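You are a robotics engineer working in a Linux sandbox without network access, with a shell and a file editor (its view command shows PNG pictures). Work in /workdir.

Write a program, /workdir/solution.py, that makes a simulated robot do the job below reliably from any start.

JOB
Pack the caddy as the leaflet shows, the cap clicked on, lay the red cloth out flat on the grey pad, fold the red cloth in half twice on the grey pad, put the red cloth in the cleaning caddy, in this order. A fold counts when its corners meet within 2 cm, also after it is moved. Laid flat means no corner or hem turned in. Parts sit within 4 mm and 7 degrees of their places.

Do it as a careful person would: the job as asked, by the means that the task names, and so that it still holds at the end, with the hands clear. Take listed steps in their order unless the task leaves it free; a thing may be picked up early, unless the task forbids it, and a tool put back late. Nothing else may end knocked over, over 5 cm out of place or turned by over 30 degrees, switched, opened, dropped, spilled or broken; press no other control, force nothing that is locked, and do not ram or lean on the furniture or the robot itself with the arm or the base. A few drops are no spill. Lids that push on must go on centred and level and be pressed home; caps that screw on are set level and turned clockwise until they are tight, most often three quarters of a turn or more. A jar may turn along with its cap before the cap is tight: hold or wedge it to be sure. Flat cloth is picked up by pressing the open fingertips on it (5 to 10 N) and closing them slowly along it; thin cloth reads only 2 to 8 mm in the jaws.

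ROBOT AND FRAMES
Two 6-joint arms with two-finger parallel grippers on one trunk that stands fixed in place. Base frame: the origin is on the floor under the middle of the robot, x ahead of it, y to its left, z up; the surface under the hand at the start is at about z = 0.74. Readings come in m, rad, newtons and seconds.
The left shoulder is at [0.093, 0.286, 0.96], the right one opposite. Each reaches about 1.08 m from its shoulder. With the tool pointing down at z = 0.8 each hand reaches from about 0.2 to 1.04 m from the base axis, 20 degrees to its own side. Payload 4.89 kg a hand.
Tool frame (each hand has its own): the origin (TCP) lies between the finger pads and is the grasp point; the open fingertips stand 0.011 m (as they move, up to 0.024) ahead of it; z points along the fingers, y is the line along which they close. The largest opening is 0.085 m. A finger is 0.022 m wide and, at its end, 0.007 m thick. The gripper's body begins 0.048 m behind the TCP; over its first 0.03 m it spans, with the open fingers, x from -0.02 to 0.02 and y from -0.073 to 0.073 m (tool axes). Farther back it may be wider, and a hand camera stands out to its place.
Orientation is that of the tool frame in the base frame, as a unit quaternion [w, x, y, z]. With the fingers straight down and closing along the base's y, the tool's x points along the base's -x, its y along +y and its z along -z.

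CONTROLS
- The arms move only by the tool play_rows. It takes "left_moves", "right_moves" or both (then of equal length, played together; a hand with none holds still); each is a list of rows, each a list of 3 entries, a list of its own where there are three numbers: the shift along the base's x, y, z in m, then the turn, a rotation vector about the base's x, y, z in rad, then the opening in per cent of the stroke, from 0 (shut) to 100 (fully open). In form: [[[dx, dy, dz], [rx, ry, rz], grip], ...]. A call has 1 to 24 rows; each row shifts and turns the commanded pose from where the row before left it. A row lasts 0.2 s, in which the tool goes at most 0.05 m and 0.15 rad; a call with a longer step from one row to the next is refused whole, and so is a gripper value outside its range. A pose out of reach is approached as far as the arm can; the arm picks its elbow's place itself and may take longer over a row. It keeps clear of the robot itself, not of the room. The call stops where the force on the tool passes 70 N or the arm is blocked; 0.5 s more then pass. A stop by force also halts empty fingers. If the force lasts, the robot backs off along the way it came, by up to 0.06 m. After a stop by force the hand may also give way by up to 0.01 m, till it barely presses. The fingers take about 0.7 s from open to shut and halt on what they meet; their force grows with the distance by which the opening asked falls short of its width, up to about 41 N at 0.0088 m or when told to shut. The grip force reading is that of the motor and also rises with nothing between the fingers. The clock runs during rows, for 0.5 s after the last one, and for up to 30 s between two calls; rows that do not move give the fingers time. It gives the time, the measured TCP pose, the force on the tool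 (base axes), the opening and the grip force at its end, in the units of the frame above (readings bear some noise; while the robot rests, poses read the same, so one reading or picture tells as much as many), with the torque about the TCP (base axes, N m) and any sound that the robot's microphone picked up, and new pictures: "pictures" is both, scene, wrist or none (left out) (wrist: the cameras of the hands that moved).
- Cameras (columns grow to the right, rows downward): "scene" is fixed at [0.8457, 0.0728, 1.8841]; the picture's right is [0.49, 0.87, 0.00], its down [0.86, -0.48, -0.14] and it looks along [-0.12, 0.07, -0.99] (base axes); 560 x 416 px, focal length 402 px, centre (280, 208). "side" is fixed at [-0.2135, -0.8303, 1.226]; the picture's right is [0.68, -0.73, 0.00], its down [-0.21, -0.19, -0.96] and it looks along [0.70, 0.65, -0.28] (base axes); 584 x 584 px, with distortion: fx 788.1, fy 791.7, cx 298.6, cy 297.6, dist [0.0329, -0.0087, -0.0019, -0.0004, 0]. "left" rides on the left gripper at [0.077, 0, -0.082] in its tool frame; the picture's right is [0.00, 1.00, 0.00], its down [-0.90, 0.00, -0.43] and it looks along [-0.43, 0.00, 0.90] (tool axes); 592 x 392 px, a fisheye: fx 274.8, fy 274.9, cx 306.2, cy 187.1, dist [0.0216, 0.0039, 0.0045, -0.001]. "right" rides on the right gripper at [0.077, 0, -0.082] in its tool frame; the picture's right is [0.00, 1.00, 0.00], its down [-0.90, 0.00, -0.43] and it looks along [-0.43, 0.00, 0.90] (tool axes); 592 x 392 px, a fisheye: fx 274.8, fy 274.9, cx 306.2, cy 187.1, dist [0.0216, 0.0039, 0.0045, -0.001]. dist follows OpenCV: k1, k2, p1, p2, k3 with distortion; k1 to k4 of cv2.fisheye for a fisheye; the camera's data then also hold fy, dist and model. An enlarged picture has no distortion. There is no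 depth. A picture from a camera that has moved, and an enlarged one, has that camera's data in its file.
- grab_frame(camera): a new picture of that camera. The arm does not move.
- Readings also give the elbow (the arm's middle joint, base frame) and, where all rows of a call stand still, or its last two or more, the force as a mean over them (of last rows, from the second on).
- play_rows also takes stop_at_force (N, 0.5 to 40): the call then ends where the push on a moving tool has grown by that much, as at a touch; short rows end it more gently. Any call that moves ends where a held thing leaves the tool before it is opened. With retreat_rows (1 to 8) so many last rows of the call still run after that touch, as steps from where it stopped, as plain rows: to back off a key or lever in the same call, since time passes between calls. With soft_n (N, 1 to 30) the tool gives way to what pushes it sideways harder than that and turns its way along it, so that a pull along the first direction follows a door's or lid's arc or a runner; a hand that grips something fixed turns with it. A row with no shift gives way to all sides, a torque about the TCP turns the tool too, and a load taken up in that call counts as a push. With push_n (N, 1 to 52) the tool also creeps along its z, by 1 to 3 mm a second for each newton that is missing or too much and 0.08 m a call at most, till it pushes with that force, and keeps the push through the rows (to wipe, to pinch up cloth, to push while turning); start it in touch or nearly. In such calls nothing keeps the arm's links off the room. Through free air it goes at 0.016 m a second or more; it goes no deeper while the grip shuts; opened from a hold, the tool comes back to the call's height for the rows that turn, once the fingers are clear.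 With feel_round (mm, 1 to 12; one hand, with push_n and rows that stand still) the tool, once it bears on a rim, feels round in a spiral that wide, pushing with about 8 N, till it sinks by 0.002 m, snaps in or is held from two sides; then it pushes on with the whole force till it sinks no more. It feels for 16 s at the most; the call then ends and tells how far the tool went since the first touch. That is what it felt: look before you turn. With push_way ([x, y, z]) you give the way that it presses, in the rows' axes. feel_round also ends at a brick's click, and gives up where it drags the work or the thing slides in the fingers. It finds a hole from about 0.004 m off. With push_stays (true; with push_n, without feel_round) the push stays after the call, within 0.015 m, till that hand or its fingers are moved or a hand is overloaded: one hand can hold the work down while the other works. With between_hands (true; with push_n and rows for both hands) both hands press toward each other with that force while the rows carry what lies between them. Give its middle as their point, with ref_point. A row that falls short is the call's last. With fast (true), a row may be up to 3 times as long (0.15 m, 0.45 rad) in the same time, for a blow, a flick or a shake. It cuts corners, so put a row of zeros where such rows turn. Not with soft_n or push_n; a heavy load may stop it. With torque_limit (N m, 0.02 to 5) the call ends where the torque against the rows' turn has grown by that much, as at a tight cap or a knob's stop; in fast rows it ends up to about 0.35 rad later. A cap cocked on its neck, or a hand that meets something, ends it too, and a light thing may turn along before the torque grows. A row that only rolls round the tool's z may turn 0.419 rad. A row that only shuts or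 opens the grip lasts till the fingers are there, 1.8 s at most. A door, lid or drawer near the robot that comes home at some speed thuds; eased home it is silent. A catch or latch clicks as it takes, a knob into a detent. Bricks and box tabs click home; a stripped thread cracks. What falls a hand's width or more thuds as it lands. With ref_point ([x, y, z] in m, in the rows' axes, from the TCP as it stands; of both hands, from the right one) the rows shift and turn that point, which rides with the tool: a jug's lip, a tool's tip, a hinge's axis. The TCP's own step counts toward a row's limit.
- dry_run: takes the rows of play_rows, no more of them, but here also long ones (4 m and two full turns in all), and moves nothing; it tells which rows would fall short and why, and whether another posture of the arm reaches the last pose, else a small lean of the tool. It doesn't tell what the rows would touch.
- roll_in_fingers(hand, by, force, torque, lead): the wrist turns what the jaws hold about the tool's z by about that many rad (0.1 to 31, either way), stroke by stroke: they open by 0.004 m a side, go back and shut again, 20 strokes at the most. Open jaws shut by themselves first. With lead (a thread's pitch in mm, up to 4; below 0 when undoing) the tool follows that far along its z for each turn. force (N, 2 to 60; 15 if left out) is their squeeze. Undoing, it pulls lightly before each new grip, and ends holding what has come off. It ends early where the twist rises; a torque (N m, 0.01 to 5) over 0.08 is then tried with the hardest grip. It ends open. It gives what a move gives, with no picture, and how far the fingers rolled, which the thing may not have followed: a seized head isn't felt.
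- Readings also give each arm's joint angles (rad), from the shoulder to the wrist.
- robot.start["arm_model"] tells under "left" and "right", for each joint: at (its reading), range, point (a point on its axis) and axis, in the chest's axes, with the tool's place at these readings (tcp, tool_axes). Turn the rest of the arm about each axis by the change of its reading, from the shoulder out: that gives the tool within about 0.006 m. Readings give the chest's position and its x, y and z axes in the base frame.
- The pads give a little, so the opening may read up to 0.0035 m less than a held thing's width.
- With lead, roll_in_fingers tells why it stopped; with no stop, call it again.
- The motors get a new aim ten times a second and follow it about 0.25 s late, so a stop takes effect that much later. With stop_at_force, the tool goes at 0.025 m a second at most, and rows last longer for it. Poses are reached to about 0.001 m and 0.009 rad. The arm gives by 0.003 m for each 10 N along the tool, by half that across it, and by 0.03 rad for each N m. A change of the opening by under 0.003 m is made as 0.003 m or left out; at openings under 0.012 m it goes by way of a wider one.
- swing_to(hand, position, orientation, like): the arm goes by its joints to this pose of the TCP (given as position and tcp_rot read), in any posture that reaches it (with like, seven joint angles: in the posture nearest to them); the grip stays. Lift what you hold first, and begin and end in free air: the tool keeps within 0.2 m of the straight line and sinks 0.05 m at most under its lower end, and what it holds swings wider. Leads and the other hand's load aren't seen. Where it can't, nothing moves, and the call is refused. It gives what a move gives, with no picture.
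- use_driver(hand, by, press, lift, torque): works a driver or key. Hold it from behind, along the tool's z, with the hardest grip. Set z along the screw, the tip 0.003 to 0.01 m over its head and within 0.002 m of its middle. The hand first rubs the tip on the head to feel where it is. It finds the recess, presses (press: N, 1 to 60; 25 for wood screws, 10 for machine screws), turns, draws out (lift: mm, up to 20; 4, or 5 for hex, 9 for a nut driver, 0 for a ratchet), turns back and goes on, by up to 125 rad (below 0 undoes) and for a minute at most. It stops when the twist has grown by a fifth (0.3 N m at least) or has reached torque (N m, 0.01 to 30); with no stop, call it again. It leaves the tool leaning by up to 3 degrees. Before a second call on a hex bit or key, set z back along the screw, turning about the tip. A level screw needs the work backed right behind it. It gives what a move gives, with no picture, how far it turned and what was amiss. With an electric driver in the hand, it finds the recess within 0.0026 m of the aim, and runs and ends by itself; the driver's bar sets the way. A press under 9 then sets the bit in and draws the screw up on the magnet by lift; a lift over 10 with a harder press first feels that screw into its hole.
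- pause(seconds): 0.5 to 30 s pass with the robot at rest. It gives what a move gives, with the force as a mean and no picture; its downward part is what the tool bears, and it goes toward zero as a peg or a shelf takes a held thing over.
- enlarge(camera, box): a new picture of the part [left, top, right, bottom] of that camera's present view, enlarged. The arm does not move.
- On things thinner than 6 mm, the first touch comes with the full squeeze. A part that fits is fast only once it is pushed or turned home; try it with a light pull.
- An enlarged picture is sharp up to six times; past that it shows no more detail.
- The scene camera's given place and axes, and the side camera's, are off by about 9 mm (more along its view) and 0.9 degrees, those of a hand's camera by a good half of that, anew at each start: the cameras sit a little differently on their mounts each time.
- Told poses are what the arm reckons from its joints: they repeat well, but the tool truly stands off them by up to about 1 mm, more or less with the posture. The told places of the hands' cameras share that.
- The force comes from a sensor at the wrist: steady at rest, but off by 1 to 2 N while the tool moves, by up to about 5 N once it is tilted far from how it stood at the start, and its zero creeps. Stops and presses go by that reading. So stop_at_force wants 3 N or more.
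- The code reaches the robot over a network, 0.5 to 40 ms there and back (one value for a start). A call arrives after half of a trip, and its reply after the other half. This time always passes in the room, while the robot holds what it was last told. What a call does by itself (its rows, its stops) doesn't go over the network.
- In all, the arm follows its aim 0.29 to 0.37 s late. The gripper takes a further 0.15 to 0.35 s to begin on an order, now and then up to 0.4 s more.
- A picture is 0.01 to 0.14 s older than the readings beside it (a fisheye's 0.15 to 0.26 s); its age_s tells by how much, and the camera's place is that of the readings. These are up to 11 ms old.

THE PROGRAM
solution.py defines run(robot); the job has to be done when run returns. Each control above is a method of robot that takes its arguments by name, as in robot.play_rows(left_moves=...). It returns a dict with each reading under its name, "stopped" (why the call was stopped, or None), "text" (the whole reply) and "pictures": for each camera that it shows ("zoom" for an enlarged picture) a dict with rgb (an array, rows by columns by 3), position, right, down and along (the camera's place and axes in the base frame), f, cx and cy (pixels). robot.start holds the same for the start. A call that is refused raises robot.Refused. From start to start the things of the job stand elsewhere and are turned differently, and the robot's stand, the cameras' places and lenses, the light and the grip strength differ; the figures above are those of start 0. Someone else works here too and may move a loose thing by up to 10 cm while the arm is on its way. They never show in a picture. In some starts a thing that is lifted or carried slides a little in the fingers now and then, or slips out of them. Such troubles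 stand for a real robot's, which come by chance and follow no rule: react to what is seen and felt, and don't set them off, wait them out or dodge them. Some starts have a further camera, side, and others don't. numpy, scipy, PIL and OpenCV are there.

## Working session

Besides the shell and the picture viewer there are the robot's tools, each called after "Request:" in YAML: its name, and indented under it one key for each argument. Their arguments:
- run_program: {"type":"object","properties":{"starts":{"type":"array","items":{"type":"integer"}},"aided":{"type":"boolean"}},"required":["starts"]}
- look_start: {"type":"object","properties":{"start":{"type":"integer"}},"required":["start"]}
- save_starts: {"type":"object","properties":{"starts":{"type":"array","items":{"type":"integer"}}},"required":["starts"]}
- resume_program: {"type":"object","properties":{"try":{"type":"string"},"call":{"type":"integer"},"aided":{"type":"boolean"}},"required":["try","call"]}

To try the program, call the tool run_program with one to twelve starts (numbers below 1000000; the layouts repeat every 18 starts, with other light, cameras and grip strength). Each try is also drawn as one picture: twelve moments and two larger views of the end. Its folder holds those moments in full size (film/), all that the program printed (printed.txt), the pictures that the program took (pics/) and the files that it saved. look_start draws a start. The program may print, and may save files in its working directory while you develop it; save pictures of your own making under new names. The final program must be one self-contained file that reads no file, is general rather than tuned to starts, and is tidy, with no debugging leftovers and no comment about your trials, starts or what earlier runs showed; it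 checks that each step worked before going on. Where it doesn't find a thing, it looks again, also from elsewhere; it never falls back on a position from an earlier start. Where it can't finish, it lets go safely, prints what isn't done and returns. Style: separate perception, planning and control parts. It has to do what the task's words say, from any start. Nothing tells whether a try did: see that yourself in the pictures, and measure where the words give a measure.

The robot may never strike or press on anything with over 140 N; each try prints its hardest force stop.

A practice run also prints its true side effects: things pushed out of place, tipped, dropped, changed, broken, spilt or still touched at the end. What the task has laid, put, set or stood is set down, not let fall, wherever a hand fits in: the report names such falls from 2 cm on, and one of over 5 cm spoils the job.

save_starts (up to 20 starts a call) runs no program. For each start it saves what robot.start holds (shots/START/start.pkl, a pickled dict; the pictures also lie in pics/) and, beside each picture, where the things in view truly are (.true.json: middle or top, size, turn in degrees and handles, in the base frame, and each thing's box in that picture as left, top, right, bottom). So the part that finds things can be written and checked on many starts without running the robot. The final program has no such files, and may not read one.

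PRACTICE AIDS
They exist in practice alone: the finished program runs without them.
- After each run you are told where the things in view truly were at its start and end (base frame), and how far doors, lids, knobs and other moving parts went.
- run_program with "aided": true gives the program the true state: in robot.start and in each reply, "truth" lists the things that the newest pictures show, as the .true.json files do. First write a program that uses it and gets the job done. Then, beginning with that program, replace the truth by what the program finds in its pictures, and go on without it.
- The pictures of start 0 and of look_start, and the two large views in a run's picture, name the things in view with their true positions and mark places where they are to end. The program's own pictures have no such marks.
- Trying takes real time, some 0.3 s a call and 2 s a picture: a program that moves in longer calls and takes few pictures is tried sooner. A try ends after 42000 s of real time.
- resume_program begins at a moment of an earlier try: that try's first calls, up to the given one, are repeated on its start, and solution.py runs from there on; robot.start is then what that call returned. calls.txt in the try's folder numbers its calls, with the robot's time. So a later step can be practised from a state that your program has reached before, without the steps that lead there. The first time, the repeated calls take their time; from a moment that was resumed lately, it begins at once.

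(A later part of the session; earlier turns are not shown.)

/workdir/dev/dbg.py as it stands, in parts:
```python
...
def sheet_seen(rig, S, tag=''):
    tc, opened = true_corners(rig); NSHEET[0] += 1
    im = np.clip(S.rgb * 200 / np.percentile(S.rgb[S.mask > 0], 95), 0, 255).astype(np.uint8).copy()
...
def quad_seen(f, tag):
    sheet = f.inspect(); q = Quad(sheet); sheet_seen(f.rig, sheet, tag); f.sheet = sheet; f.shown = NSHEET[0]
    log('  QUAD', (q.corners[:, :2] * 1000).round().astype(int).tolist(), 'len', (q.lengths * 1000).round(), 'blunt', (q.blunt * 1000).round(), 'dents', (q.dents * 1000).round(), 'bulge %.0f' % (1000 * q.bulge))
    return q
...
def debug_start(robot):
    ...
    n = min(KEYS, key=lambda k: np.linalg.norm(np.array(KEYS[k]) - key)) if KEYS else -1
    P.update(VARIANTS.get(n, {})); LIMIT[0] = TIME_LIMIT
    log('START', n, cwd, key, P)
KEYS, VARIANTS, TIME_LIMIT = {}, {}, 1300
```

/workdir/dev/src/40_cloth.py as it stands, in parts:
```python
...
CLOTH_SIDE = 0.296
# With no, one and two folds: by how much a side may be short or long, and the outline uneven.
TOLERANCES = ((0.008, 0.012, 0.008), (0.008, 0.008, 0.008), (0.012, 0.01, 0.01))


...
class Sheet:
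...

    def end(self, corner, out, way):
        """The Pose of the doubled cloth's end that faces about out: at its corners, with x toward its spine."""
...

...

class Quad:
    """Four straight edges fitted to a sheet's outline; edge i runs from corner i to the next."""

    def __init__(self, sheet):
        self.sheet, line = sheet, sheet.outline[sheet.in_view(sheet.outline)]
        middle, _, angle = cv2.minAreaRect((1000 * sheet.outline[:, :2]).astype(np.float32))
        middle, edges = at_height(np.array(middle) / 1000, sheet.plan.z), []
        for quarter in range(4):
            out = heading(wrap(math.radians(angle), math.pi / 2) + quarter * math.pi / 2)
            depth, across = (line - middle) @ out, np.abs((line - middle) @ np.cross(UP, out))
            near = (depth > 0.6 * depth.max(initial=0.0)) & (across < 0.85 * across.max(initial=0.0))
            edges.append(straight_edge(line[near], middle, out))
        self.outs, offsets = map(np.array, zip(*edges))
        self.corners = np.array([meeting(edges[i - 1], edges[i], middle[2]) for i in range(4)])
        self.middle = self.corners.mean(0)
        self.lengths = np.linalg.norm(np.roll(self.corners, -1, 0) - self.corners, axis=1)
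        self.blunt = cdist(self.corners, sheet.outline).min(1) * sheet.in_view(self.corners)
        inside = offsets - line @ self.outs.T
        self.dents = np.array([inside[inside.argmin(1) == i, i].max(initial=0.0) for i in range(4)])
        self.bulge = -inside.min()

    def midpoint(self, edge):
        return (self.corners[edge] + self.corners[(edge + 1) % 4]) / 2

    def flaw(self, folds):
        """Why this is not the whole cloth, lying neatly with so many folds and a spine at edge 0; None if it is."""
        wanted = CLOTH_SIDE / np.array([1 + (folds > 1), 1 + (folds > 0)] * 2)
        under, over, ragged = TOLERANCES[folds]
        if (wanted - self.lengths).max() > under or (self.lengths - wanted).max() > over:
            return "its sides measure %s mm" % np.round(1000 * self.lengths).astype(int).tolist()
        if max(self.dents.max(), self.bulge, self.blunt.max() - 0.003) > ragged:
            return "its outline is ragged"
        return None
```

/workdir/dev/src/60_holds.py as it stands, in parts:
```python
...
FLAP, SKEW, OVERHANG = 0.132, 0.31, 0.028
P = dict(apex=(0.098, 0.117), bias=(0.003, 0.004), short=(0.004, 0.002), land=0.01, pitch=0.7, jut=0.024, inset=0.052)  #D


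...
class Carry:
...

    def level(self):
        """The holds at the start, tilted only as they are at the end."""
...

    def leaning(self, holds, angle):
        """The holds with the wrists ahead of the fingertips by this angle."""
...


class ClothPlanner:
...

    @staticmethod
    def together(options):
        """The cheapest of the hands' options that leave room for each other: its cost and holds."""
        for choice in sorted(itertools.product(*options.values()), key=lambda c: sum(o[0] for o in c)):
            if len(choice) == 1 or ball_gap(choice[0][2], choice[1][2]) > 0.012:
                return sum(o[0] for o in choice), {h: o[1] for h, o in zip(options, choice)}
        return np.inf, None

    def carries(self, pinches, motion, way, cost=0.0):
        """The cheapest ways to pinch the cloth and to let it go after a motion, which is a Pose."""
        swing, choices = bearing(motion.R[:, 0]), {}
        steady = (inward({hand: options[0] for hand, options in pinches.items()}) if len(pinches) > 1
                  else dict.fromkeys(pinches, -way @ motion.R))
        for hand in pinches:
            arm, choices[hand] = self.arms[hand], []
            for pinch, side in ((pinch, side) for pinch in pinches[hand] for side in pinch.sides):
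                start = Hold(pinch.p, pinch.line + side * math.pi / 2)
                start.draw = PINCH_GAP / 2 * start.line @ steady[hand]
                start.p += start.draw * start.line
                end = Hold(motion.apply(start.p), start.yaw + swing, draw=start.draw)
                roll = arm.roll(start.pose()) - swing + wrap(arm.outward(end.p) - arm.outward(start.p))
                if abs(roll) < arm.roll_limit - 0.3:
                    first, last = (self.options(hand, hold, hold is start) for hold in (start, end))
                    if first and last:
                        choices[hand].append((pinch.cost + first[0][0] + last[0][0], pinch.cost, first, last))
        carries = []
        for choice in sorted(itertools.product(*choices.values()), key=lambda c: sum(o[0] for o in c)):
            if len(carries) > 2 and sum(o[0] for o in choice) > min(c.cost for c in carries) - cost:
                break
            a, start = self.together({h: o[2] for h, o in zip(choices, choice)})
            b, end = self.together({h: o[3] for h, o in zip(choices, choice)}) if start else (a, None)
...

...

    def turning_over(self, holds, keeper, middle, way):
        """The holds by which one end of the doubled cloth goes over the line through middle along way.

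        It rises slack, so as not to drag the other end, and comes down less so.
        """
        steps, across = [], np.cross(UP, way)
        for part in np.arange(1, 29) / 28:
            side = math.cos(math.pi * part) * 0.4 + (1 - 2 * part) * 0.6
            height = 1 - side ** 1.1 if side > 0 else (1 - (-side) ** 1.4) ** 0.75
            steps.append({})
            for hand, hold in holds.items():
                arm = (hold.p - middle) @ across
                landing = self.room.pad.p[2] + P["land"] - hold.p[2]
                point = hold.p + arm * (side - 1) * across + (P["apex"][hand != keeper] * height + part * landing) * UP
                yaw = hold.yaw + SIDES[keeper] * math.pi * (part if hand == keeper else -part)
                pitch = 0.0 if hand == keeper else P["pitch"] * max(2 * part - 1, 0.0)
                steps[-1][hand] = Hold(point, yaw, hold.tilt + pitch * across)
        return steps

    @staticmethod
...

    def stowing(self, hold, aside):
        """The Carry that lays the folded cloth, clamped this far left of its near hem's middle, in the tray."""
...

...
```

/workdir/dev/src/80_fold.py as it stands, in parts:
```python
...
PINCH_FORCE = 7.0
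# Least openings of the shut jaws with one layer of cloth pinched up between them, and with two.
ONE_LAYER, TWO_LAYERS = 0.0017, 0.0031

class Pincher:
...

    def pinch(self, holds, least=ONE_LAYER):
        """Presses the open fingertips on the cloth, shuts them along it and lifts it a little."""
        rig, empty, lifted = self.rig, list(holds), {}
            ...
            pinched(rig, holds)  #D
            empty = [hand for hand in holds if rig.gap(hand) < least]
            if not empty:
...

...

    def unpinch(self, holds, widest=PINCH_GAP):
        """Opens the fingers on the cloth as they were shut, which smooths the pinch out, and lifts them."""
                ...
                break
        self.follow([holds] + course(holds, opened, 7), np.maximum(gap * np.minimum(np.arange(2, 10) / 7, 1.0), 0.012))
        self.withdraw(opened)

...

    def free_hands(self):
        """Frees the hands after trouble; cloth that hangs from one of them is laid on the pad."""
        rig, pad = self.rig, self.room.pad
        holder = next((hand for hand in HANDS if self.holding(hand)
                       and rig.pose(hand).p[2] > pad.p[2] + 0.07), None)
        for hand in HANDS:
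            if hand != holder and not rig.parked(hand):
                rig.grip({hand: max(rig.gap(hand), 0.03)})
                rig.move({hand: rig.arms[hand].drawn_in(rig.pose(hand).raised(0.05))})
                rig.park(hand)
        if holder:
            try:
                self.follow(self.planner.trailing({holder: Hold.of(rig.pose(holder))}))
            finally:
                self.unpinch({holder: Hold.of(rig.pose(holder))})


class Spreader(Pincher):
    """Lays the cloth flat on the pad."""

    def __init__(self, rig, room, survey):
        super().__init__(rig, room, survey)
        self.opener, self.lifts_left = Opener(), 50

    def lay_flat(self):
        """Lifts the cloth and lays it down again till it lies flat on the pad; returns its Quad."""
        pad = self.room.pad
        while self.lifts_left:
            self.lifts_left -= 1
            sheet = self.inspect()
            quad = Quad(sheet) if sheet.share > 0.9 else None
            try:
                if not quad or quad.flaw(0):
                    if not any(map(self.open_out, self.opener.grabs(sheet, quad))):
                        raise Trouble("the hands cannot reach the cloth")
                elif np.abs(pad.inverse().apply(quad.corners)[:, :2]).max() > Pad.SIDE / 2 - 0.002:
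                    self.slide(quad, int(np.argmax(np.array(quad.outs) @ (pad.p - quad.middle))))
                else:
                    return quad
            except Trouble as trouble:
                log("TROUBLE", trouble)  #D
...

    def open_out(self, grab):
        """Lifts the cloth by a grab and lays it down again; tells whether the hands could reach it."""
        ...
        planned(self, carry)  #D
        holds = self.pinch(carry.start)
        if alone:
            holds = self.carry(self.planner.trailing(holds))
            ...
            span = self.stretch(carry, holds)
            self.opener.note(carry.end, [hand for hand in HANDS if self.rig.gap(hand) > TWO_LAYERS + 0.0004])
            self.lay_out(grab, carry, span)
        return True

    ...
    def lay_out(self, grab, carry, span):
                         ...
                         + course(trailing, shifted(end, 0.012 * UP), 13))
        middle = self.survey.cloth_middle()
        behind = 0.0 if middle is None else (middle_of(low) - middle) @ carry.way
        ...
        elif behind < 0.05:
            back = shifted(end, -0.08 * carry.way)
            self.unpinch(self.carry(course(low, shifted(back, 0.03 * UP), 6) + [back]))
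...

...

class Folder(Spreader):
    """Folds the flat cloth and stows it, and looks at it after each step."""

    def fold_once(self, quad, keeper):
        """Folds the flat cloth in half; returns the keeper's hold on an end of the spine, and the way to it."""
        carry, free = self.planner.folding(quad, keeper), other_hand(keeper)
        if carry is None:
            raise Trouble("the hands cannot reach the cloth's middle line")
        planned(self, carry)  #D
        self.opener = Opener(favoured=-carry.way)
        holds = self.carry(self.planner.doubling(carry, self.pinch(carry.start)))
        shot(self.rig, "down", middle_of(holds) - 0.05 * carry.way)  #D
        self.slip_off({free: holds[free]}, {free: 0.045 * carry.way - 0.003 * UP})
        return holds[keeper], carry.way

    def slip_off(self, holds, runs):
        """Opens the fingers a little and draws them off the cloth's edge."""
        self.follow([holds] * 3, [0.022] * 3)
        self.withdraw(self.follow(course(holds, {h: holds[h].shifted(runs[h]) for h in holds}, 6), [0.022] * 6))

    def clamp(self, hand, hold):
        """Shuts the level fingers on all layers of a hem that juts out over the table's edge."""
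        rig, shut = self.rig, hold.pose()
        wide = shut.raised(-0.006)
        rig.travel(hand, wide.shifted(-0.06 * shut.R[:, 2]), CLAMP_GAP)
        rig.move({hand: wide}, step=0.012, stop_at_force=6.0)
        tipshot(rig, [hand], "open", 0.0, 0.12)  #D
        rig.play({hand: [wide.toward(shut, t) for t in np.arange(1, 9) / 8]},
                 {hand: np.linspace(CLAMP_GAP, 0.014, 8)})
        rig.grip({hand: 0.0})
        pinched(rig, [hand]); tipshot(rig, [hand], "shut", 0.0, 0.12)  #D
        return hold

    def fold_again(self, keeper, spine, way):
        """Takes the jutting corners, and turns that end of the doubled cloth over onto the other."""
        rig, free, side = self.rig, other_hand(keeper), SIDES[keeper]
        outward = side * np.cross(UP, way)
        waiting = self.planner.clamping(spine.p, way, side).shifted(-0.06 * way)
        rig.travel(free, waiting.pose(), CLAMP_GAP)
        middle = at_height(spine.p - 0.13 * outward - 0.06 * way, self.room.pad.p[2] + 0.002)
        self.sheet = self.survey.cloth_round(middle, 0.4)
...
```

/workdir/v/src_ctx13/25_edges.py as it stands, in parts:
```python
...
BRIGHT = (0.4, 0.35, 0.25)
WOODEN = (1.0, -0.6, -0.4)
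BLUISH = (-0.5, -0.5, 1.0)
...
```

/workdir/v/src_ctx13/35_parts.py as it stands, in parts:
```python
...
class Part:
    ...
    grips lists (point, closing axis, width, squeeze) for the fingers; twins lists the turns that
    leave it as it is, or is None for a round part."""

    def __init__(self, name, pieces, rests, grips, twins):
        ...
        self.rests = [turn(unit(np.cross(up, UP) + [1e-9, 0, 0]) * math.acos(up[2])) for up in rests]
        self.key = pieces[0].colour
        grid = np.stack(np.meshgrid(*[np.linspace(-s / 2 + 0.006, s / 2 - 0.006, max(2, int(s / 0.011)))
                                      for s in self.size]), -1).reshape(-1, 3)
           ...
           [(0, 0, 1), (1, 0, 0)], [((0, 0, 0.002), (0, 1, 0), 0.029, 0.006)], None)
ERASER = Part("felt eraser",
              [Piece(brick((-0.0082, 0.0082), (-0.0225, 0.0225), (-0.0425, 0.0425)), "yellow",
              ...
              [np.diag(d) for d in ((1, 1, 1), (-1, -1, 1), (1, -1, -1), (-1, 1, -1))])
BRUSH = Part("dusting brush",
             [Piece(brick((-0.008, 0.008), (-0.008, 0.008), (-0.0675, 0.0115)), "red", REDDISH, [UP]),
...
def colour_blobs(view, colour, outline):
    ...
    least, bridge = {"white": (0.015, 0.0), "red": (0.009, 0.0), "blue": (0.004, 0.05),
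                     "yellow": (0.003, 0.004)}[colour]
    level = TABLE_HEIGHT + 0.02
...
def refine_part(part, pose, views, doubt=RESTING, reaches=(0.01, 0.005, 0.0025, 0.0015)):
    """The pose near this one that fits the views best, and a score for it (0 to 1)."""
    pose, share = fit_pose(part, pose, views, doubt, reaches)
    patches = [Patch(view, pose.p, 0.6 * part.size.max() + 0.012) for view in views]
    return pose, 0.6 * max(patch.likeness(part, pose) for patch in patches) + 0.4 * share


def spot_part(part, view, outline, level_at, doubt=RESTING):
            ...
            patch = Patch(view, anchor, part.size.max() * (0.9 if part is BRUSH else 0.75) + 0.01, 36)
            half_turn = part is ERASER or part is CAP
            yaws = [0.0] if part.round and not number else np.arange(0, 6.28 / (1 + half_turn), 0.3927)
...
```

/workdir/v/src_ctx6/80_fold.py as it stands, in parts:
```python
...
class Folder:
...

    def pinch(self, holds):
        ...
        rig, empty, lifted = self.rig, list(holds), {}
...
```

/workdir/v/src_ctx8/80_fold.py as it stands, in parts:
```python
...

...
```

```bash
cd /workdir/dev; cp -r src ../v/src_ctx15a; python3 - <<'E'
from ed import *
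# ---- cloth perception
sub('40_cloth.py','''# With no, one and two folds: by how much a side may be short or long, and the outline uneven.
TOLERANCES = ((0.008, 0.012, 0.008), (0.008, 0.008, 0.008), (0.012, 0.01, 0.01))
''','''# With no, one and two folds: the limits of the sides along and across the first fold, and of unevenness.
LIMITS = (((0.288, 0.308), (0.288, 0.308), 0.008),
          ((0.284, 0.307), (0.138, 0.156), 0.01),
          ((0.126, 0.163), (0.138, 0.163), 0.014))
''')
between('40_cloth.py','class Quad:',None,'''class Quad:
    """Four straight edges fitted to a sheet's outline; edge i runs from corner i to the next.

    Edge 0 faces away from the robot. blunt tells how far each corner lies from the cloth.
    """

    def __init__(self, sheet):
        self.sheet, line, shown = sheet, sheet.outline, sheet.in_view(sheet.outline)
        middle, _, angle = cv2.minAreaRect((1000 * line[:, :2]).astype(np.float32))
        middle, edges = at_height(np.array(middle) / 1000, sheet.plan.z), []
        for quarter in range(4):
            out = heading(wrap(math.radians(angle), math.pi / 2) + quarter * math.pi / 2)
            depth, across = (line - middle) @ out, np.abs((line - middle) @ np.cross(UP, out))
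            near = (depth > 0.6 * depth.max()) & (across < 0.85 * across.max())
            edges.append(straight_edge(line[near & shown if (near & shown).sum() > 40 else near], middle, out))
        self.outs, offsets = map(np.array, zip(*edges))
        self.corners = np.array([meeting(edges[i - 1], edges[i], middle[2]) for i in range(4)])
        self.middle = self.corners.mean(0)
        self.lengths = np.linalg.norm(np.roll(self.corners, -1, 0) - self.corners, axis=1)
        self.blunt = cdist(self.corners, line).min(1) * sheet.in_view(self.corners)
        self.ragged = np.abs((offsets - line[shown] @ self.outs.T).min(1)).max(initial=0.0)

    def midpoint(self, edge):
        return (self.corners[edge] + self.corners[(edge + 1) % 4]) / 2

    def flaw(self, folds, leeway=0.0):
        """Why this is not the whole cloth, lying neatly with so many folds, the first at edge 0; None if it is."""
        along, across, ragged = LIMITS[folds]
        if not all(least < side < most for side, (least, most) in zip(self.lengths, (along, across) * 2)):
            return "its sides measure %s mm" % np.round(1000 * self.lengths).astype(int).tolist()
        if max(self.ragged, self.blunt.max() - 0.003) > ragged + leeway:
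            return "its outline is ragged"
        return None
''')
sub('40_cloth.py','''    def end(self, corner, out, way):''','''    def breadth(self, origin, out, beyond):
        """How broad the cloth is from this far on, going from the origin in the direction out."""
        line = self.outline[(self.outline - origin) @ out > beyond]
        return np.ptp(line @ np.cross(UP, out)) if len(line) else 0.0

    def end(self, corner, out, way):''')
s=open('dbg.py').read()
s=s.replace("""'dents', (q.dents * 1000).round(), 'bulge %.0f' % (1000 * q.bulge))""","""'ragged %.0f' % (1000 * q.ragged))""")
s=s.replace("P.update(VARIANTS.get(n, {})); LIMIT","LIMIT").replace("log('START', n, cwd, key, P)","log('START', n, cwd, key)")
open('dbg.py','w').write(s)

# ---- planning
sub('60_holds.py','''P = dict(apex=(0.098, 0.117), bias=(0.003, 0.004), short=(0.004, 0.002), land=0.01, pitch=0.7, jut=0.024, inset=0.052)  #D
''','''# The second fold: how high the spine and the corners rise, and how steeply the corners come down.
SPINE_RISE, CORNER_RISE, CORNER_PITCH = 0.098, 0.117, 0.7
# The folded cloth: how far it is shoved over the table's edge, and how far off its middle it is clamped.
JUT, OFF_MIDDLE = 0.024, 0.022
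''')
between('60_holds.py','    def level(self):','    def leaning(self','')
between('60_holds.py','    def turning_over(self','    @staticmethod\n    def steered','''    def turning_over(self, holds, keeper, middle, way):
        """The holds by which one end of the doubled cloth goes over the line through middle along way.

        It rises slack, so as not to drag the other end, and comes down less so.
        """
        steps, across = [], np.cross(UP, way)
        for part in np.arange(1, 29) / 28:
            side = math.cos(math.pi * part) * 0.4 + (1 - 2 * part) * 0.6
            height = 1 - side ** 1.1 if side > 0 else (1 - (-side) ** 1.4) ** 0.75
            steps.append({})
            for hand, hold in holds.items():
                rise, roll, pitch = (SPINE_RISE, 1, 0.0) if hand == keeper else (CORNER_RISE, -1, CORNER_PITCH)
                arm, landing = (hold.p - middle) @ across, self.room.pad.p[2] + 0.01 - hold.p[2]
                steps[-1][hand] = Hold(hold.p + arm * (side - 1) * across + (rise * height + part * landing) * UP,
                                       hold.yaw + SIDES[keeper] * roll * part * math.pi,
                                       hold.tilt + pitch * max(2 * part - 1, 0.0) * across)
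        return steps

''')
between('60_holds.py','    @staticmethod\n    def steered','    def stowing(self','''    @staticmethod
    def steered(steps, motion):
        """The steps, bent more and more till they end where this motion takes their last holds."""
        shifts = {hand: motion.apply(hold.p) - hold.p for hand, hold in steps[-1].items()}
        return [{hand: hold.shifted(min(1.5 * (i + 1) / len(steps), 1.0) * shifts[hand])
                 for hand, hold in holds.items()} for i, holds in enumerate(steps)]

    def stroking(self, quad, corner):
        """The holds by which one hand's shut fingertips stroke a corner of the flat cloth outward."""
        tip = at_height(quad.corners[corner], self.room.pad.p[2] + 0.003)
        out = unit(quad.outs[corner] + quad.outs[corner - 1])
        for hand, side in itertools.product(HANDS, (0.0, math.pi)):
            start, end = ({hand: Hold(tip - run * out, bearing(out) + math.pi / 2 + side)} for run in (0.06, 0.008))
            if all(self.arms[hand].reaches(holds[hand].pose()) and self.allows(holds) for holds in (start, end)):
                return hand, [start] + course(start, end, 9)
        raise Trouble("the hands have no room to smooth the cloth")

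    def shoving(self, quad, depth):
        """A hand, and the holds by which its open fingers shove the folded cloth a little over the table's edge."""
        pad, out = self.room.pad, quad.outs[0]
        back = at_height(quad.midpoint(0) + 0.009 * out, pad.p[2])
        goal = back + (depth + 0.009 - JUT - self.inside(back)) * pad.R[:, 0]
        for hand, lean in itertools.product(HANDS, (0.0, 0.15, 0.3)):
            start, end = ({hand: Hold(point, bearing(way), lean * np.cross(way, UP))}
                          for point, way in ((back + 0.012 * out, out), (goal, pad.R[:, 0])))
            if self.arms[hand].reaches(start[hand].pose(SHOVE_GAP)) and self.allows(start, SHOVE_GAP):
                return hand, [start] + course(start, end, 14)
        raise Trouble("the hands have no room to shove the folded cloth")

''')

# ---- control
between('80_fold.py','    def pinch(self','        """Presses the open','    def pinch(self, holds):\n')
sub('80_fold.py','if rig.gap(hand) < least]','if rig.gap(hand) < TWO_PLIES]')
sub('80_fold.py','''# Least openings of the shut jaws with one layer of cloth pinched up between them, and with two.
ONE_LAYER, TWO_LAYERS = 0.0017, 0.0031''','''# Least openings of the shut jaws with two plies of cloth between them, as in a pinch, and with four.
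TWO_PLIES, FOUR_PLIES = 0.0017, 0.0031''')
between('80_fold.py','    def unpinch(self','            opened =','''    def unpinch(self, holds):
        """Opens the fingers on the cloth as they were shut, which smooths the pinch out, and lifts them."""
        for gap in np.arange(PINCH_GAP, 0.013, -0.008):
''')
sub('80_fold.py','''        self.follow([holds] + course(holds, opened, 7), np.maximum(gap * np.minimum(np.arange(2, 10) / 7, 1.0), 0.012))
''','''        gaps = np.maximum(gap * np.minimum(np.arange(2, 10) / 7, 1.0), 0.012)
        self.follow([holds] + course(holds, opened, 7), gaps)
''')
between('80_fold.py','    def free_hands(self)','    def open_out(self','''    def free_hands(self):
        """Frees the hands after trouble; cloth that hangs from one of them is laid on the pad."""
        rig, pad = self.rig, self.room.pad
        holder = next((hand for hand in HANDS if self.holding(hand)
                       and rig.pose(hand).p[2] > pad.p[2] + 0.07), None)
        for hand in HANDS:
            if hand != holder and not rig.parked(hand):
                rig.grip({hand: max(rig.gap(hand), 0.03)})
                clear = rig.arms[hand].drawn_in(backed_off(rig.pose(hand), 0.04))
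                rig.move({hand: [clear, rig.arms[hand].drawn_in(clear.raised(0.03))]}, step=0.015)
                rig.park(hand)
        if holder:
            try:
                self.follow(self.planner.trailing({holder: Hold.of(rig.pose(holder))}))
            finally:
                self.unpinch({holder: Hold.of(rig.pose(holder))})


class Spreader(Pincher):
    """Lays the cloth flat on the pad."""

    def __init__(self, rig, room, survey):
        super().__init__(rig, room, survey)
        self.opener, self.tries_left, self.strokes = Opener(), 60, 0

    def lay_flat(self):
        """Works on the cloth till it lies flat on the pad; returns its Quad."""
        while self.tries_left:
            self.tries_left -= 1
            sheet = self.inspect()
            try:
                quad = Quad(sheet) if sheet.share > 0.9 else None
                if not self.improve(sheet, quad):
                    return quad
            except Trouble as trouble:
                log("TROUBLE", trouble)  #D
                print("Trying again, as %s." % trouble)
                self.free_hands()
        raise Hopeless("the cloth does not lie flat")

    def improve(self, sheet, quad):
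        """Does what the cloth needs next; tells whether it needed anything."""
        pad = self.room.pad
        if quad and not quad.flaw(0, 0.003 if self.strokes > 1 else 0.0):
            if np.abs(pad.inverse().apply(quad.corners)[:, :2]).max() < Pad.SIDE / 2 - 0.002:
                return False
            self.slide(quad, int(np.argmax(quad.outs @ (pad.p - quad.middle))))
        elif quad and not quad.flaw(0, 0.012) and quad.blunt.max() > 0.009 and self.strokes < 2:
            self.strokes += 1
            self.smooth(quad, int(quad.blunt.argmax()))
        elif not any(map(self.open_out, self.opener.grabs(sheet, quad))):
            raise Trouble("the hands cannot reach the cloth")
        return True

    def smooth(self, quad, corner):
        """Strokes out a corner that curls up, and presses it down."""
        hand, steps = self.planner.stroking(quad, corner)
        log("  SMOOTH", hand, quad.corners[corner])  #D
        self.rig.travel(hand, steps[0][hand].pose().raised(PINCH_HOVER), 0.0)
        self.follow(course(shifted(steps[0], PINCH_HOVER * UP), steps[0], 4) + steps)
        self.press(hand, PINCH_FORCE)
        self.withdraw(steps[-1])

''')
sub('80_fold.py','''        holds = self.pinch(carry.start)
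        if alone:''','''        holds, self.strokes = self.pinch(carry.start), 0
        if alone:''')
sub('80_fold.py','''            self.opener.note(carry.end, [hand for hand in HANDS if self.rig.gap(hand) > TWO_LAYERS + 0.0004])
            self.lay_out(grab, carry, span)''','''            self.opener.note(carry.end, [hand for hand in HANDS if self.rig.gap(hand) > FOUR_PLIES + 0.0004])
            self.lay_out(grab, carry, span)''')
between('80_fold.py','        middle = self.survey.cloth_middle()','            back = shifted(end','''        hem = at_height(middle_of(low), middle_of(end)[2])
        sheet = self.survey.cloth_round(hem - 0.14 * carry.way, 0.4)
        log("  extent", [round(sheet.breadth(hem, -carry.way, d), 3) for d in (0.1, 0.2, 0.22)], grab.drape); sheet.share and inspected(self, sheet)  #D
        if grab.drape and sheet.breadth(hem, -carry.way, 0.205) > 0.24:
            self.unpinch(self.carry(course(low, self.planner.beyond_brink(end, 0.035), 7)))
            self.slide(Quad(self.inspect()), 0)
        elif not sheet.breadth(hem, -carry.way, 0.12):
''')
between('80_fold.py','class Folder(Spreader)',None,'''class Folder(Spreader):
    """Folds the flat cloth and stows it, and looks at it after each step."""

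    def fold_once(self, quad):
        """Folds the flat cloth in half; returns the hand that keeps an end of its spine, and the Carry."""
        keeper = HANDS[int(self.room.pad.p[1] < -0.02)]
        carry, free = self.planner.folding(quad, keeper), other_hand(keeper)
        if carry is None:
            raise Trouble("the hands cannot reach the cloth's middle line")
        planned(self, carry)  #D
        self.opener = Opener(favoured=-carry.way)
        carry.end = self.carry(self.planner.doubling(carry, self.pinch(carry.start)))
        shot(self.rig, "down", middle_of(carry.end) - 0.05 * carry.way)  #D
        self.slip_off(free, carry.end[free], 0.045 * carry.way - 0.003 * UP)
        waiting = self.planner.clamping(carry.end[keeper].p, carry.way, SIDES[keeper]).shifted(-0.06 * carry.way)
        self.rig.travel(free, waiting.pose(), CLAMP_GAP)
        middle = at_height(middle_of(carry.end) - 0.06 * carry.way, self.room.pad.p[2] + 0.002)
        return self.checked(self.survey.cloth_round(middle, 0.4), 1), keeper, carry.end[keeper]

    def checked(self, sheet, folds):
        """The Quad of a sheet that should be neatly folded so many times."""
        sheet.share and inspected(self, sheet); log("FOLD", folds, corner_spread(self.rig)); checkpoint(self.rig, "fold%d" % folds)  #D
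        if abs(sheet.share * 2 ** folds - 1) > 0.25:
            raise Trouble("the cloth is not folded in half")
        quad = Quad(sheet)
        if quad.flaw(folds):
            raise Trouble("the fold is not neat: " + quad.flaw(folds))
        return quad

    def slip_off(self, hand, hold, run):
        """Opens the fingers a little and draws them off the cloth's edge."""
        self.follow([{hand: hold}] * 3, [0.022] * 3)
        self.withdraw(self.follow(course({hand: hold}, {hand: hold.shifted(run)}, 6), [0.022] * 6))

    def clamp(self, hand, hold, least):
        """Shuts the level fingers on all plies of a hem that juts out over the table's edge."""
        rig, shut = self.rig, hold.pose()
        wide = shut.raised(-0.006)
        rig.travel(hand, backed_off(wide, 0.06), CLAMP_GAP)
        rig.move({hand: wide}, step=0.012, stop_at_force=6.0)
        tipshot(rig, [hand], "open", 0.0, 0.12)  #D
        rig.play({hand: [wide.toward(shut, t) for t in np.arange(1, 9) / 8]},
                 {hand: np.linspace(CLAMP_GAP, 0.014, 8)})
        rig.grip({hand: 0.0})
        pinched(rig, [hand]); shot(rig, "clamp", hold.p, 0.2)  #D
        if rig.gap(hand) < least:
            raise Trouble("the fingers did not catch all plies")
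        return hold

    def fold_again(self, quad, keeper, spine):
        """Takes the jutting corners, and turns that end of the doubled cloth over onto the other."""
        planner, free, side = self.planner, other_hand(keeper), SIDES[keeper]
        near, far = quad.corners[[2, 3][::int(side)]]
        outward = unit(near - far)
        way = side * np.cross(outward, UP)
        holds = {keeper: spine, free: self.clamp(free, planner.clamping(near - 0.015 * outward, way, side), TWO_PLIES)}
        steps, lay = planner.turning_over(holds, keeper, (near + far) / 2, way), quad.sheet.end(far, -outward, way)
        self.carry(steps[:14])
        shot(self.rig, "mid", quad.middle + 0.05 * UP, 0.35)  #D
        sheet = self.survey.cloth_round(far + 0.07 * (way + outward), 0.26)
        sheet.share and inspected(self, sheet)  #D
        lies = sheet.end(far, -outward, way)
        log("  crept", lay.p, lies.p, np.degrees(bearing((lies @ lay.inverse()).R[:, 0])))  #D
        holds = self.carry(planner.steered(steps[14:], lies @ lay.inverse()))
        shot(self.rig, "over", middle_of(holds), 0.25)  #D
        self.opener = Opener(corner=lies.p)
        self.slip_off(keeper, holds[keeper], 0.03 * way + 0.012 * UP)
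        self.slip_off(free, holds[free], -0.028 * way + 0.012 * UP)
        quad = self.checked(self.inspect(), 2)
        log("  corners off", np.linalg.norm((quad.corners - lies.p)[:, :2], axis=1).min())  #D
        if np.linalg.norm((quad.corners - lies.p)[:, :2], axis=1).min() > 0.017:
            raise Trouble("the upper corners lie past the lower ones")
        return quad

    def shove(self, quad, depth):
        """Pushes the folded cloth from behind till its hems jut out over the table's edge."""
        rig, (hand, steps) = self.rig, self.planner.shoving(quad, depth)
        pose = steps[0][hand].pose(SHOVE_GAP)
        rig.travel(hand, pose.raised(PINCH_HOVER), SHOVE_GAP)
        rig.move({hand: pose.raised(0.004)}, step=0.012, stop_at_force=5.0)
        self.press(hand, 3.0)
        sunk = (rig.pose(hand).p[2] - pose.p[2] + 0.0005) * UP
        steps = [shifted(holds, sunk) for holds in steps]
        self.follow(steps + steps[-1:], [SHOVE_GAP] * (len(steps) + 1))
        shot(rig, "shoved", middle_of(steps[-1]) - 0.06 * self.room.pad.R[:, 0], 0.25)  #D
        self.withdraw(self.follow([shifted(steps[-1], 0.008 * self.room.pad.R[:, 0] + 0.002 * UP)], [SHOVE_GAP]))

    def take_folded(self, quad, aside):
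        """Clamps the folded cloth by its hems, this far left of their middle; returns the hold."""
        depth = (quad.midpoint(0) - quad.midpoint(2)) @ quad.outs[0]
        for _ in range(3):
            self.shove(quad, depth)
            quad = Quad(self.inspect())
            way = quad.outs[0]
            point = quad.midpoint(0) + aside * np.cross(UP, way) - depth * way
            log("  jut", -self.planner.inside(point))  #D
            if self.planner.inside(point) < 0.008 - JUT:
                return self.clamp("right", self.planner.clamping(point, way, -1), FOUR_PLIES)
        raise Trouble("the folded cloth does not come to the table's edge")

    def stow(self, quad, open_side):
        """Lays the folded cloth in the caddy's tray; its corners lie to the left (1) or right (-1)."""
        room, aside = self.room, open_side * OFF_MIDDLE
        hold = self.take_folded(quad, aside)
        self.opener = Opener()
        holds = self.carry(self.planner.ferrying(self.planner.stowing(hold, aside)))
        shot(self.rig, "ferry", self.rig.pose("right").p - 0.08 * UP)  #D
        self.survey.track_caddy(Box(Pose(holds["right"].p - 0.08 * UP), (0.2, 0.2, 0.18), is_round=True))
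        self.planner = ClothPlanner(self.rig.arms, room)
        carry = self.planner.stowing(hold, aside)
        holds = self.carry(self.planner.bedding(carry, holds))
        shot(self.rig, "down", room.caddy.apply(Caddy.TRAY_MIDDLE))  #D
        self.slip_off("right", holds["right"], 0.018 * carry.way + 0.02 * UP)
        sheet = self.inspect()
        shot(self.rig, "stowed", room.caddy.apply(Caddy.TRAY_MIDDLE))  #D
        log("STOWED", corner_spread(self.rig)); checkpoint(self.rig, "stowed")  #D
        if np.abs(room.caddy.inverse().apply(sheet.outline) - Caddy.TRAY_MIDDLE)[:, :2].max() > 0.118:
            raise Trouble("the cloth does not lie inside the tray")
        if not 0.2 < sheet.share < 0.3 or Quad(sheet).blunt.max() > 0.024:
            raise Trouble("the cloth has come out of its folds")
''')
sub('80_fold.py','''"""Folds the flat cloth in half; returns the hand that keeps an end of its spine, and the Carry."""''','''"""Folds the flat cloth in half; returns its Quad, and the hand and hold that keep an end of its spine."""''')
E
cat src/00_head.py; grep -n "corner" src/60_holds.py | head -20; sed -n 1,82p src/30_fixtures.py
```

```text
"""Pack the cleaning caddy, then spread, fold and stow the red cloth."""

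import copy
import functools
import heapq
import itertools
import math

import cv2
import numpy as np
from scipy import ndimage
from scipy.spatial import ConvexHull
from scipy.spatial.distance import cdist
from scipy.spatial.transform import Rotation

HANDS = ("left", "right")
STROKE = 0.085
UP = np.array([0.0, 0.0, 1.0])


class Trouble(Exception):
    """A step cannot go on as planned."""


class Stopped(Trouble):
    """The robot ended a motion early."""
8:# The doubled cloth: how far its hems lie behind the fingers, its skew, and how far a corner juts out.
10:# The second fold: how high the spine and the corners rise, and how steeply the corners come down.
139:    Hems that face the favoured way come first; a corner that is known to lie on top comes before all.
142:    def __init__(self, favoured=np.zeros(3), corner=None):
143:        self.favoured, self.corner = favoured, corner
147:        """Of cloth that is all but flat, and so has a quad, the hems at its bluntest corners promise most."""
149:            return np.square(quad.blunt) @ (cdist(quad.corners, hem.line).min(1) < 0.09)
153:        """By a hem, else by the cloth's two ends, else by one corner; in another order once it stalls."""
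161:                 if self.corner is not None and np.linalg.norm(tip - self.corner) < 0.05]
171:        self.corner, self.favoured = None, np.zeros(3)
335:        It is laid askew, so that its corners on the keeper's side jut out over the table's edge.
339:        corner = pad.apply([-self.room.brink - OVERHANG, side * 0.12, 0.006])
340:        goal = corner + FLAP * way - side * CLOTH_SIDE / 2 * np.cross(UP, way)
398:    def stroking(self, quad, corner):
399:        """The holds by which one hand's shut fingertips stroke a corner of the flat cloth outward."""
400:        tip = at_height(quad.corners[corner], self.room.pad.p[2] + 0.003)
401:        out = unit(quad.outs[corner] + quad.outs[corner - 1])
# ======================================================================================
# Perception: the pad, the caddy and the leaflet
# ======================================================================================

TABLE_HEIGHT = 0.74
WORK_AREA = ((0.9, 0.0, TABLE_HEIGHT), (0.9, 1.7))


def best_rectangle(plan, inside, around, size, yaws):
    """The level pose of a rectangle that is full of one mask and ringed by another."""
    reach = int(np.hypot(*size) / 2 / plan.step) + 8
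    grid = np.stack(np.meshgrid(*[np.arange(-reach, reach + 1)] * 2), -1) * plan.step
    best = (-1.0, None)
    for yaw in yaws:
        beyond = (np.abs(grid @ turn(UP * yaw)[:2, :2]) - np.array(size) / 2).max(-1)
        body, ring = beyond < 0, (beyond > 0) & (beyond < 0.015)
        score = sum(share * cv2.filter2D(mask.astype(np.float32), -1,
                                         (kernel / kernel.sum()).astype(np.float32),
                                         borderType=cv2.BORDER_CONSTANT)
                    for share, mask, kernel in ((0.6, inside, body), (0.4, around, ring)))
        _, top, _, cell = cv2.minMaxLoc(score)
        if top > best[0]:
            best = (top, Pose(plan.point(cell), turn(UP * yaw)))
    return best


class Pad:
    """The grey pad; its frame lies in the middle of its top."""

    SIDE, THICKNESS = 0.356, 0.004

    @classmethod
    def edges(cls, eye):
        edges = Edges.frame(np.zeros(3), [cls.SIDE] * 2, NOT_GREEN, 0.008)
        flank_shows = ((eye - edges.points) * edges.outward).sum(1) > 0
        edges.points[flank_shows, 2] = -cls.THICKNESS
        return edges

    @classmethod
    def spot(cls, view):
        plan = Plan(*WORK_AREA, 0.005)
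        colours = Colours(plan.picture(view))
        score, pose = best_rectangle(plan, colours.dark & plan.seen(view), colours.green,
                                     [cls.SIDE] * 2, np.radians(np.arange(-45, 45, 3)))
        return pose.raised(cls.THICKNESS) if score > 0.6 else None


def calibrate(pad, views, pad_doubt, height_doubt=1e-5):
    """Fits the pad's pose, and the way each camera sits on its mount, to views of the pad.

    Returns the pose and, for each view, the share of the pad's outline that fits."""
    cameras = list({v.camera.name: v.camera for v in views}.values())
    before = {c.name: c.correction for c in cameras}
    doubt = np.concatenate([[pad_doubt, pad_doubt, height_doubt, 4 * pad_doubt]] + [
        [0.004] * 3 + [0.008] * 3 if c.name in HANDS else [0.01] * 3 + [0.02] * 3 for c in cameras])

    def unpack(x):
        return (pad.nudged(np.array([x[0], x[1], x[2], 0, 0, x[3]])),
                {c.name: before[c.name].nudged(x[4 + 6 * i:10 + 6 * i])
                 for i, c in enumerate(cameras)})

    def misses(x):
        pose, corrections = unpack(x)
        return np.concatenate([m.misses(pose, m.view.told @ corrections[m.view.camera.name])
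                               for m in matches])

    x, pose = np.zeros(len(doubt)), pad
    for reach in (0.022, 0.014, 0.008, 0.004, 0.003):
        matches = [Matches(v, pose, Pad.edges(pose.inverse().apply(v.pose.p)), reach) for v in views]
        x = solve(misses, doubt, x, 0.4 * reach)
        pose, corrections = unpack(x)
        for camera in cameras:
            camera.correction = corrections[camera.name]
    return pose, [(np.abs(m.misses(pose)) < 0.0012).sum() / max(m.tried, 1) for m in matches]


def aim_camera(view, seen, true):
    """Turns the view's camera on its mount so that what it saw at one point lies at another."""
    a, b = (unit(view.pose.inverse().apply(p)) for p in (seen, true))
    view.camera.correction = view.camera.correction @ Pose(np.zeros(3), turn(np.cross(a, b)))
```

```bash
cd /workdir/dev; grep -n "functools" src/*.py; python3 - <<'E'
from ed import *
sub('00_head.py','''class Stopped(Trouble):
    """The robot ended a motion early."""''','''class Stopped(Trouble):
    """The robot ended a motion early."""


class Hopeless(Exception):
    """A step cannot be done, and trying again would not help."""''')
sub('25_edges.py','''WOODEN = (1.0''','''DARK = (-0.4, -0.35, -0.25)
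WOODEN = (1.0''')
sub('35_parts.py','''        self.key = pieces[0].colour
''','''        self.key, self.looks = pieces[0].colour, [self]
''')
sub('35_parts.py','''    leave it as it is, or is None for a round part."""''','''    leave it as it is, or is None for a round part. It is known by the colour of its first piece;
    looks lists the models by which it can be known."""''')
between('35_parts.py','ERASER = Part(','BRUSH = Part(','''ERASER_LAYERS = [brick(span, (-0.0225, 0.0225), (-0.0425, 0.0425))
                 for span in ((0.0082, 0.0123), (-0.0082, 0.0082), (-0.0123, -0.0082))]
ERASER_CORE = Piece(ERASER_LAYERS[1], "yellow", YELLOWISH, [(1, 0, 0), (-1, 0, 0)])
ERASER = Part("felt eraser", [ERASER_CORE, Piece(ERASER_LAYERS[0], "dark"), Piece(ERASER_LAYERS[2], "dark")],
              [(0, 0, 1), (0, 1, 0), (1, 0, 0)],
              [((0, 0, 0.026), (1, 0, 0), 0.025, 0.014), ((0, 0, 0.026), (0, 1, 0), 0.045, 0.02)],
              [np.diag(d) for d in ((1, 1, 1), (-1, -1, 1), (1, -1, -1), (-1, 1, -1))])
# Seen from above, an eraser that lies flat shows nothing but felt.
FELT = Part(ERASER.name, [Piece(ERASER_LAYERS[0], "dark", DARK, [(-1, 0, 0)]), ERASER_CORE,
                          Piece(ERASER_LAYERS[2], "dark")], [(1, 0, 0)], ERASER.grips, ERASER.twins)
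''')
sub('35_parts.py','''self.key, self.looks = pieces[0].colour, [self]''','''self.key = pieces[0].colour''')
sub('35_parts.py''',''' It is known by the colour of its first piece;
    looks lists the models by which it can be known."""''',''' It is known by the colour of its first piece."""''')
sub('35_parts.py','''                     "yellow": (0.003, 0.004)}[colour]''','''                     "yellow": (0.003, 0.004), "dark": (0.02, 0.0)}[colour]''')
sub('35_parts.py','''    pose, share = fit_pose(part, pose, views, doubt, reaches)
    patches = [Patch(view, pose.p, 0.6 * part.size.max() + 0.012) for view in views]
    return pose, 0.6 * max(patch.likeness(part, pose) for patch in patches) + 0.4 * share
''','''    fitted, share = fit_pose(part, pose, views, doubt, reaches)
    patches = [Patch(view, fitted.p, 0.6 * part.size.max() + 0.012) for view in views]
    fits = [(fitted, 0.6 * max(patch.likeness(part, fitted) for patch in patches) + 0.4 * share)]
    if part is ERASER and abs(pose.R[2, 0]) > 0.7:
        felt_up = pose.R if pose.R[2, 0] > 0 else pose.R * [-1, -1, 1]
        fits.append(refine_part(FELT, Pose(pose.p, felt_up), views, doubt, reaches))
    return max(fits, key=lambda fit: fit[1])
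''')
sub('35_parts.py','half_turn = part is ERASER or part is CAP','half_turn = part in (ERASER, FELT, CAP)')
E
python3 build.py; cat > t_felt.py <<'E'
from tools import *
import time
def setup(n,run):
    cp=pickle.load(open(run+'/cp_cap.pkl','rb')); st=pickle.load(open(f'/workdir/shots/{n%18}/start.pkl','rb'))
    cams={}
    for name in ('scene','left','right'):
        cam=Camera(name,loadpic(sorted(glob.glob(run+f'/pics/*_{name}.png'))[0])); p,R,g=cp['cams'][name]; cam.correction=Pose(p,R); cam.gains=g; cams[name]=cam
    room=Room(); room.pad=Pose(*cp['pad']); room.caddy=Pose(*cp['caddy']); room.packed={BOTTLE,CAP}; room.outline=cp['outline']
    return cams,room,st
run='/workdir/runs/043_start36'; cams,room,st=setup(36,run)
true=room.seat(ERASER).p-np.array([72.2,-68.2,13.4])/1000; print('true',true)
padbox=Box(room.pad,(Pad.SIDE+.004,Pad.SIDE+.004,0.002))
views={}; ims=[]
for k,c in ((187,'scene'),(191,'right'),(213,'right'),(216,'right')):
    v=View(cams[c],loadpic(f'{run}/pics/{k}_zoom.png')).behind(room.part_boxes()); views[k]=v
    for part in (ERASER,FELT):
      for tag,lv,d in (('rest',room.level_at,RESTING),('prop',lambda _:room.table+0.018,PROPPED)):
        t=time.time(); pose,score=spot_part(part,v,room.outline,lv,d)
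        print(k,part.key,tag,round(score,2),pose and (((pose.p-true)*1000).round(1),np.degrees(np.arccos(abs(pose.R[2]))).round()),round(time.time()-t,1))
        if k==187 and part is FELT and tag=='prop': first=pose
for ks in ((187,191),(187,216),(187,191,216)):
    pose,score=refine_part(ERASER,first,[views[k] for k in ks],PROPPED,(0.015,0.008,0.004,0.002))
    print(ks,round(score,2),((pose.p-true)*1000).round(1),np.degrees(np.arccos(abs(pose.R[2]))).round())
R=FakeRig(st); room.loose[ERASER]=pose; pl=PartPlanner(ERASER,R.arms,room); tr=pl.first_transfer(pose); print('  transfer',tr and (tr.hand,tr.target.p,tr.grasp.width),'rake',[x.p if hasattr(x,'p') else x for x in pl.raking(pose)])
E
python3 t_felt.py
```

```text
src/00_head.py:4:import functools
src/50_kin.py:10:@functools.lru_cache(maxsize=64)
3119 lines
true [ 0.8027 -0.2294  0.7775]
187 yellow rest 0.0 None 0.1
187 yellow prop 0.0 None 0.1
187 dark rest 0.7 (array([  1.9,  -3.9, -19. ]), array([ 0., 90., 90.])) 0.2
187 dark prop 0.83 (array([  3.1,  -3.9, -13.8]), array([26., 78., 68.])) 0.2
191 yellow rest 0.0 None 0.0
191 yellow prop 0.0 None 0.0
191 dark rest 0.53 (array([262.6, 163.2, -25. ]), array([ 0., 90., 90.])) 0.4
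191 dark prop 0.52 (array([223.7, 133.4,  -9.1]), array([13., 78., 85.])) 0.4
213 yellow rest 0.0 None 0.0
213 yellow prop 0.0 None 0.0
213 dark rest 0.62 (array([ 10.5,   6.4, -19. ]), array([ 0., 90., 90.])) 0.1
213 dark prop 0.8 (array([ 0.9, -0.8, -1.4]), array([21., 83., 71.])) 0.2
216 yellow rest 0.0 None 0.0
216 yellow prop 0.0 None 0.0
216 dark rest 0.72 (array([ -1. ,  -0.1, -19. ]), array([ 0., 90., 90.])) 0.4
216 dark prop 0.93 (array([ 1.5,  0.3, -7. ]), array([23., 77., 72.])) 0.2
(187, 191) 0.81 [ 0.5 -1.7 -0.6] [29. 74. 66.]
(187, 216) 0.8 [ 0.1 -1.   2.6] [28. 78. 65.]
(187, 191, 216) 0.78 [ 0.4 -1.   1.7] [29. 76. 65.]
  transfer None rake ['right', array([ 0.8031, -0.2304,  0.8208]), array([-0.0932,  0.9956,  0.    ])]
```

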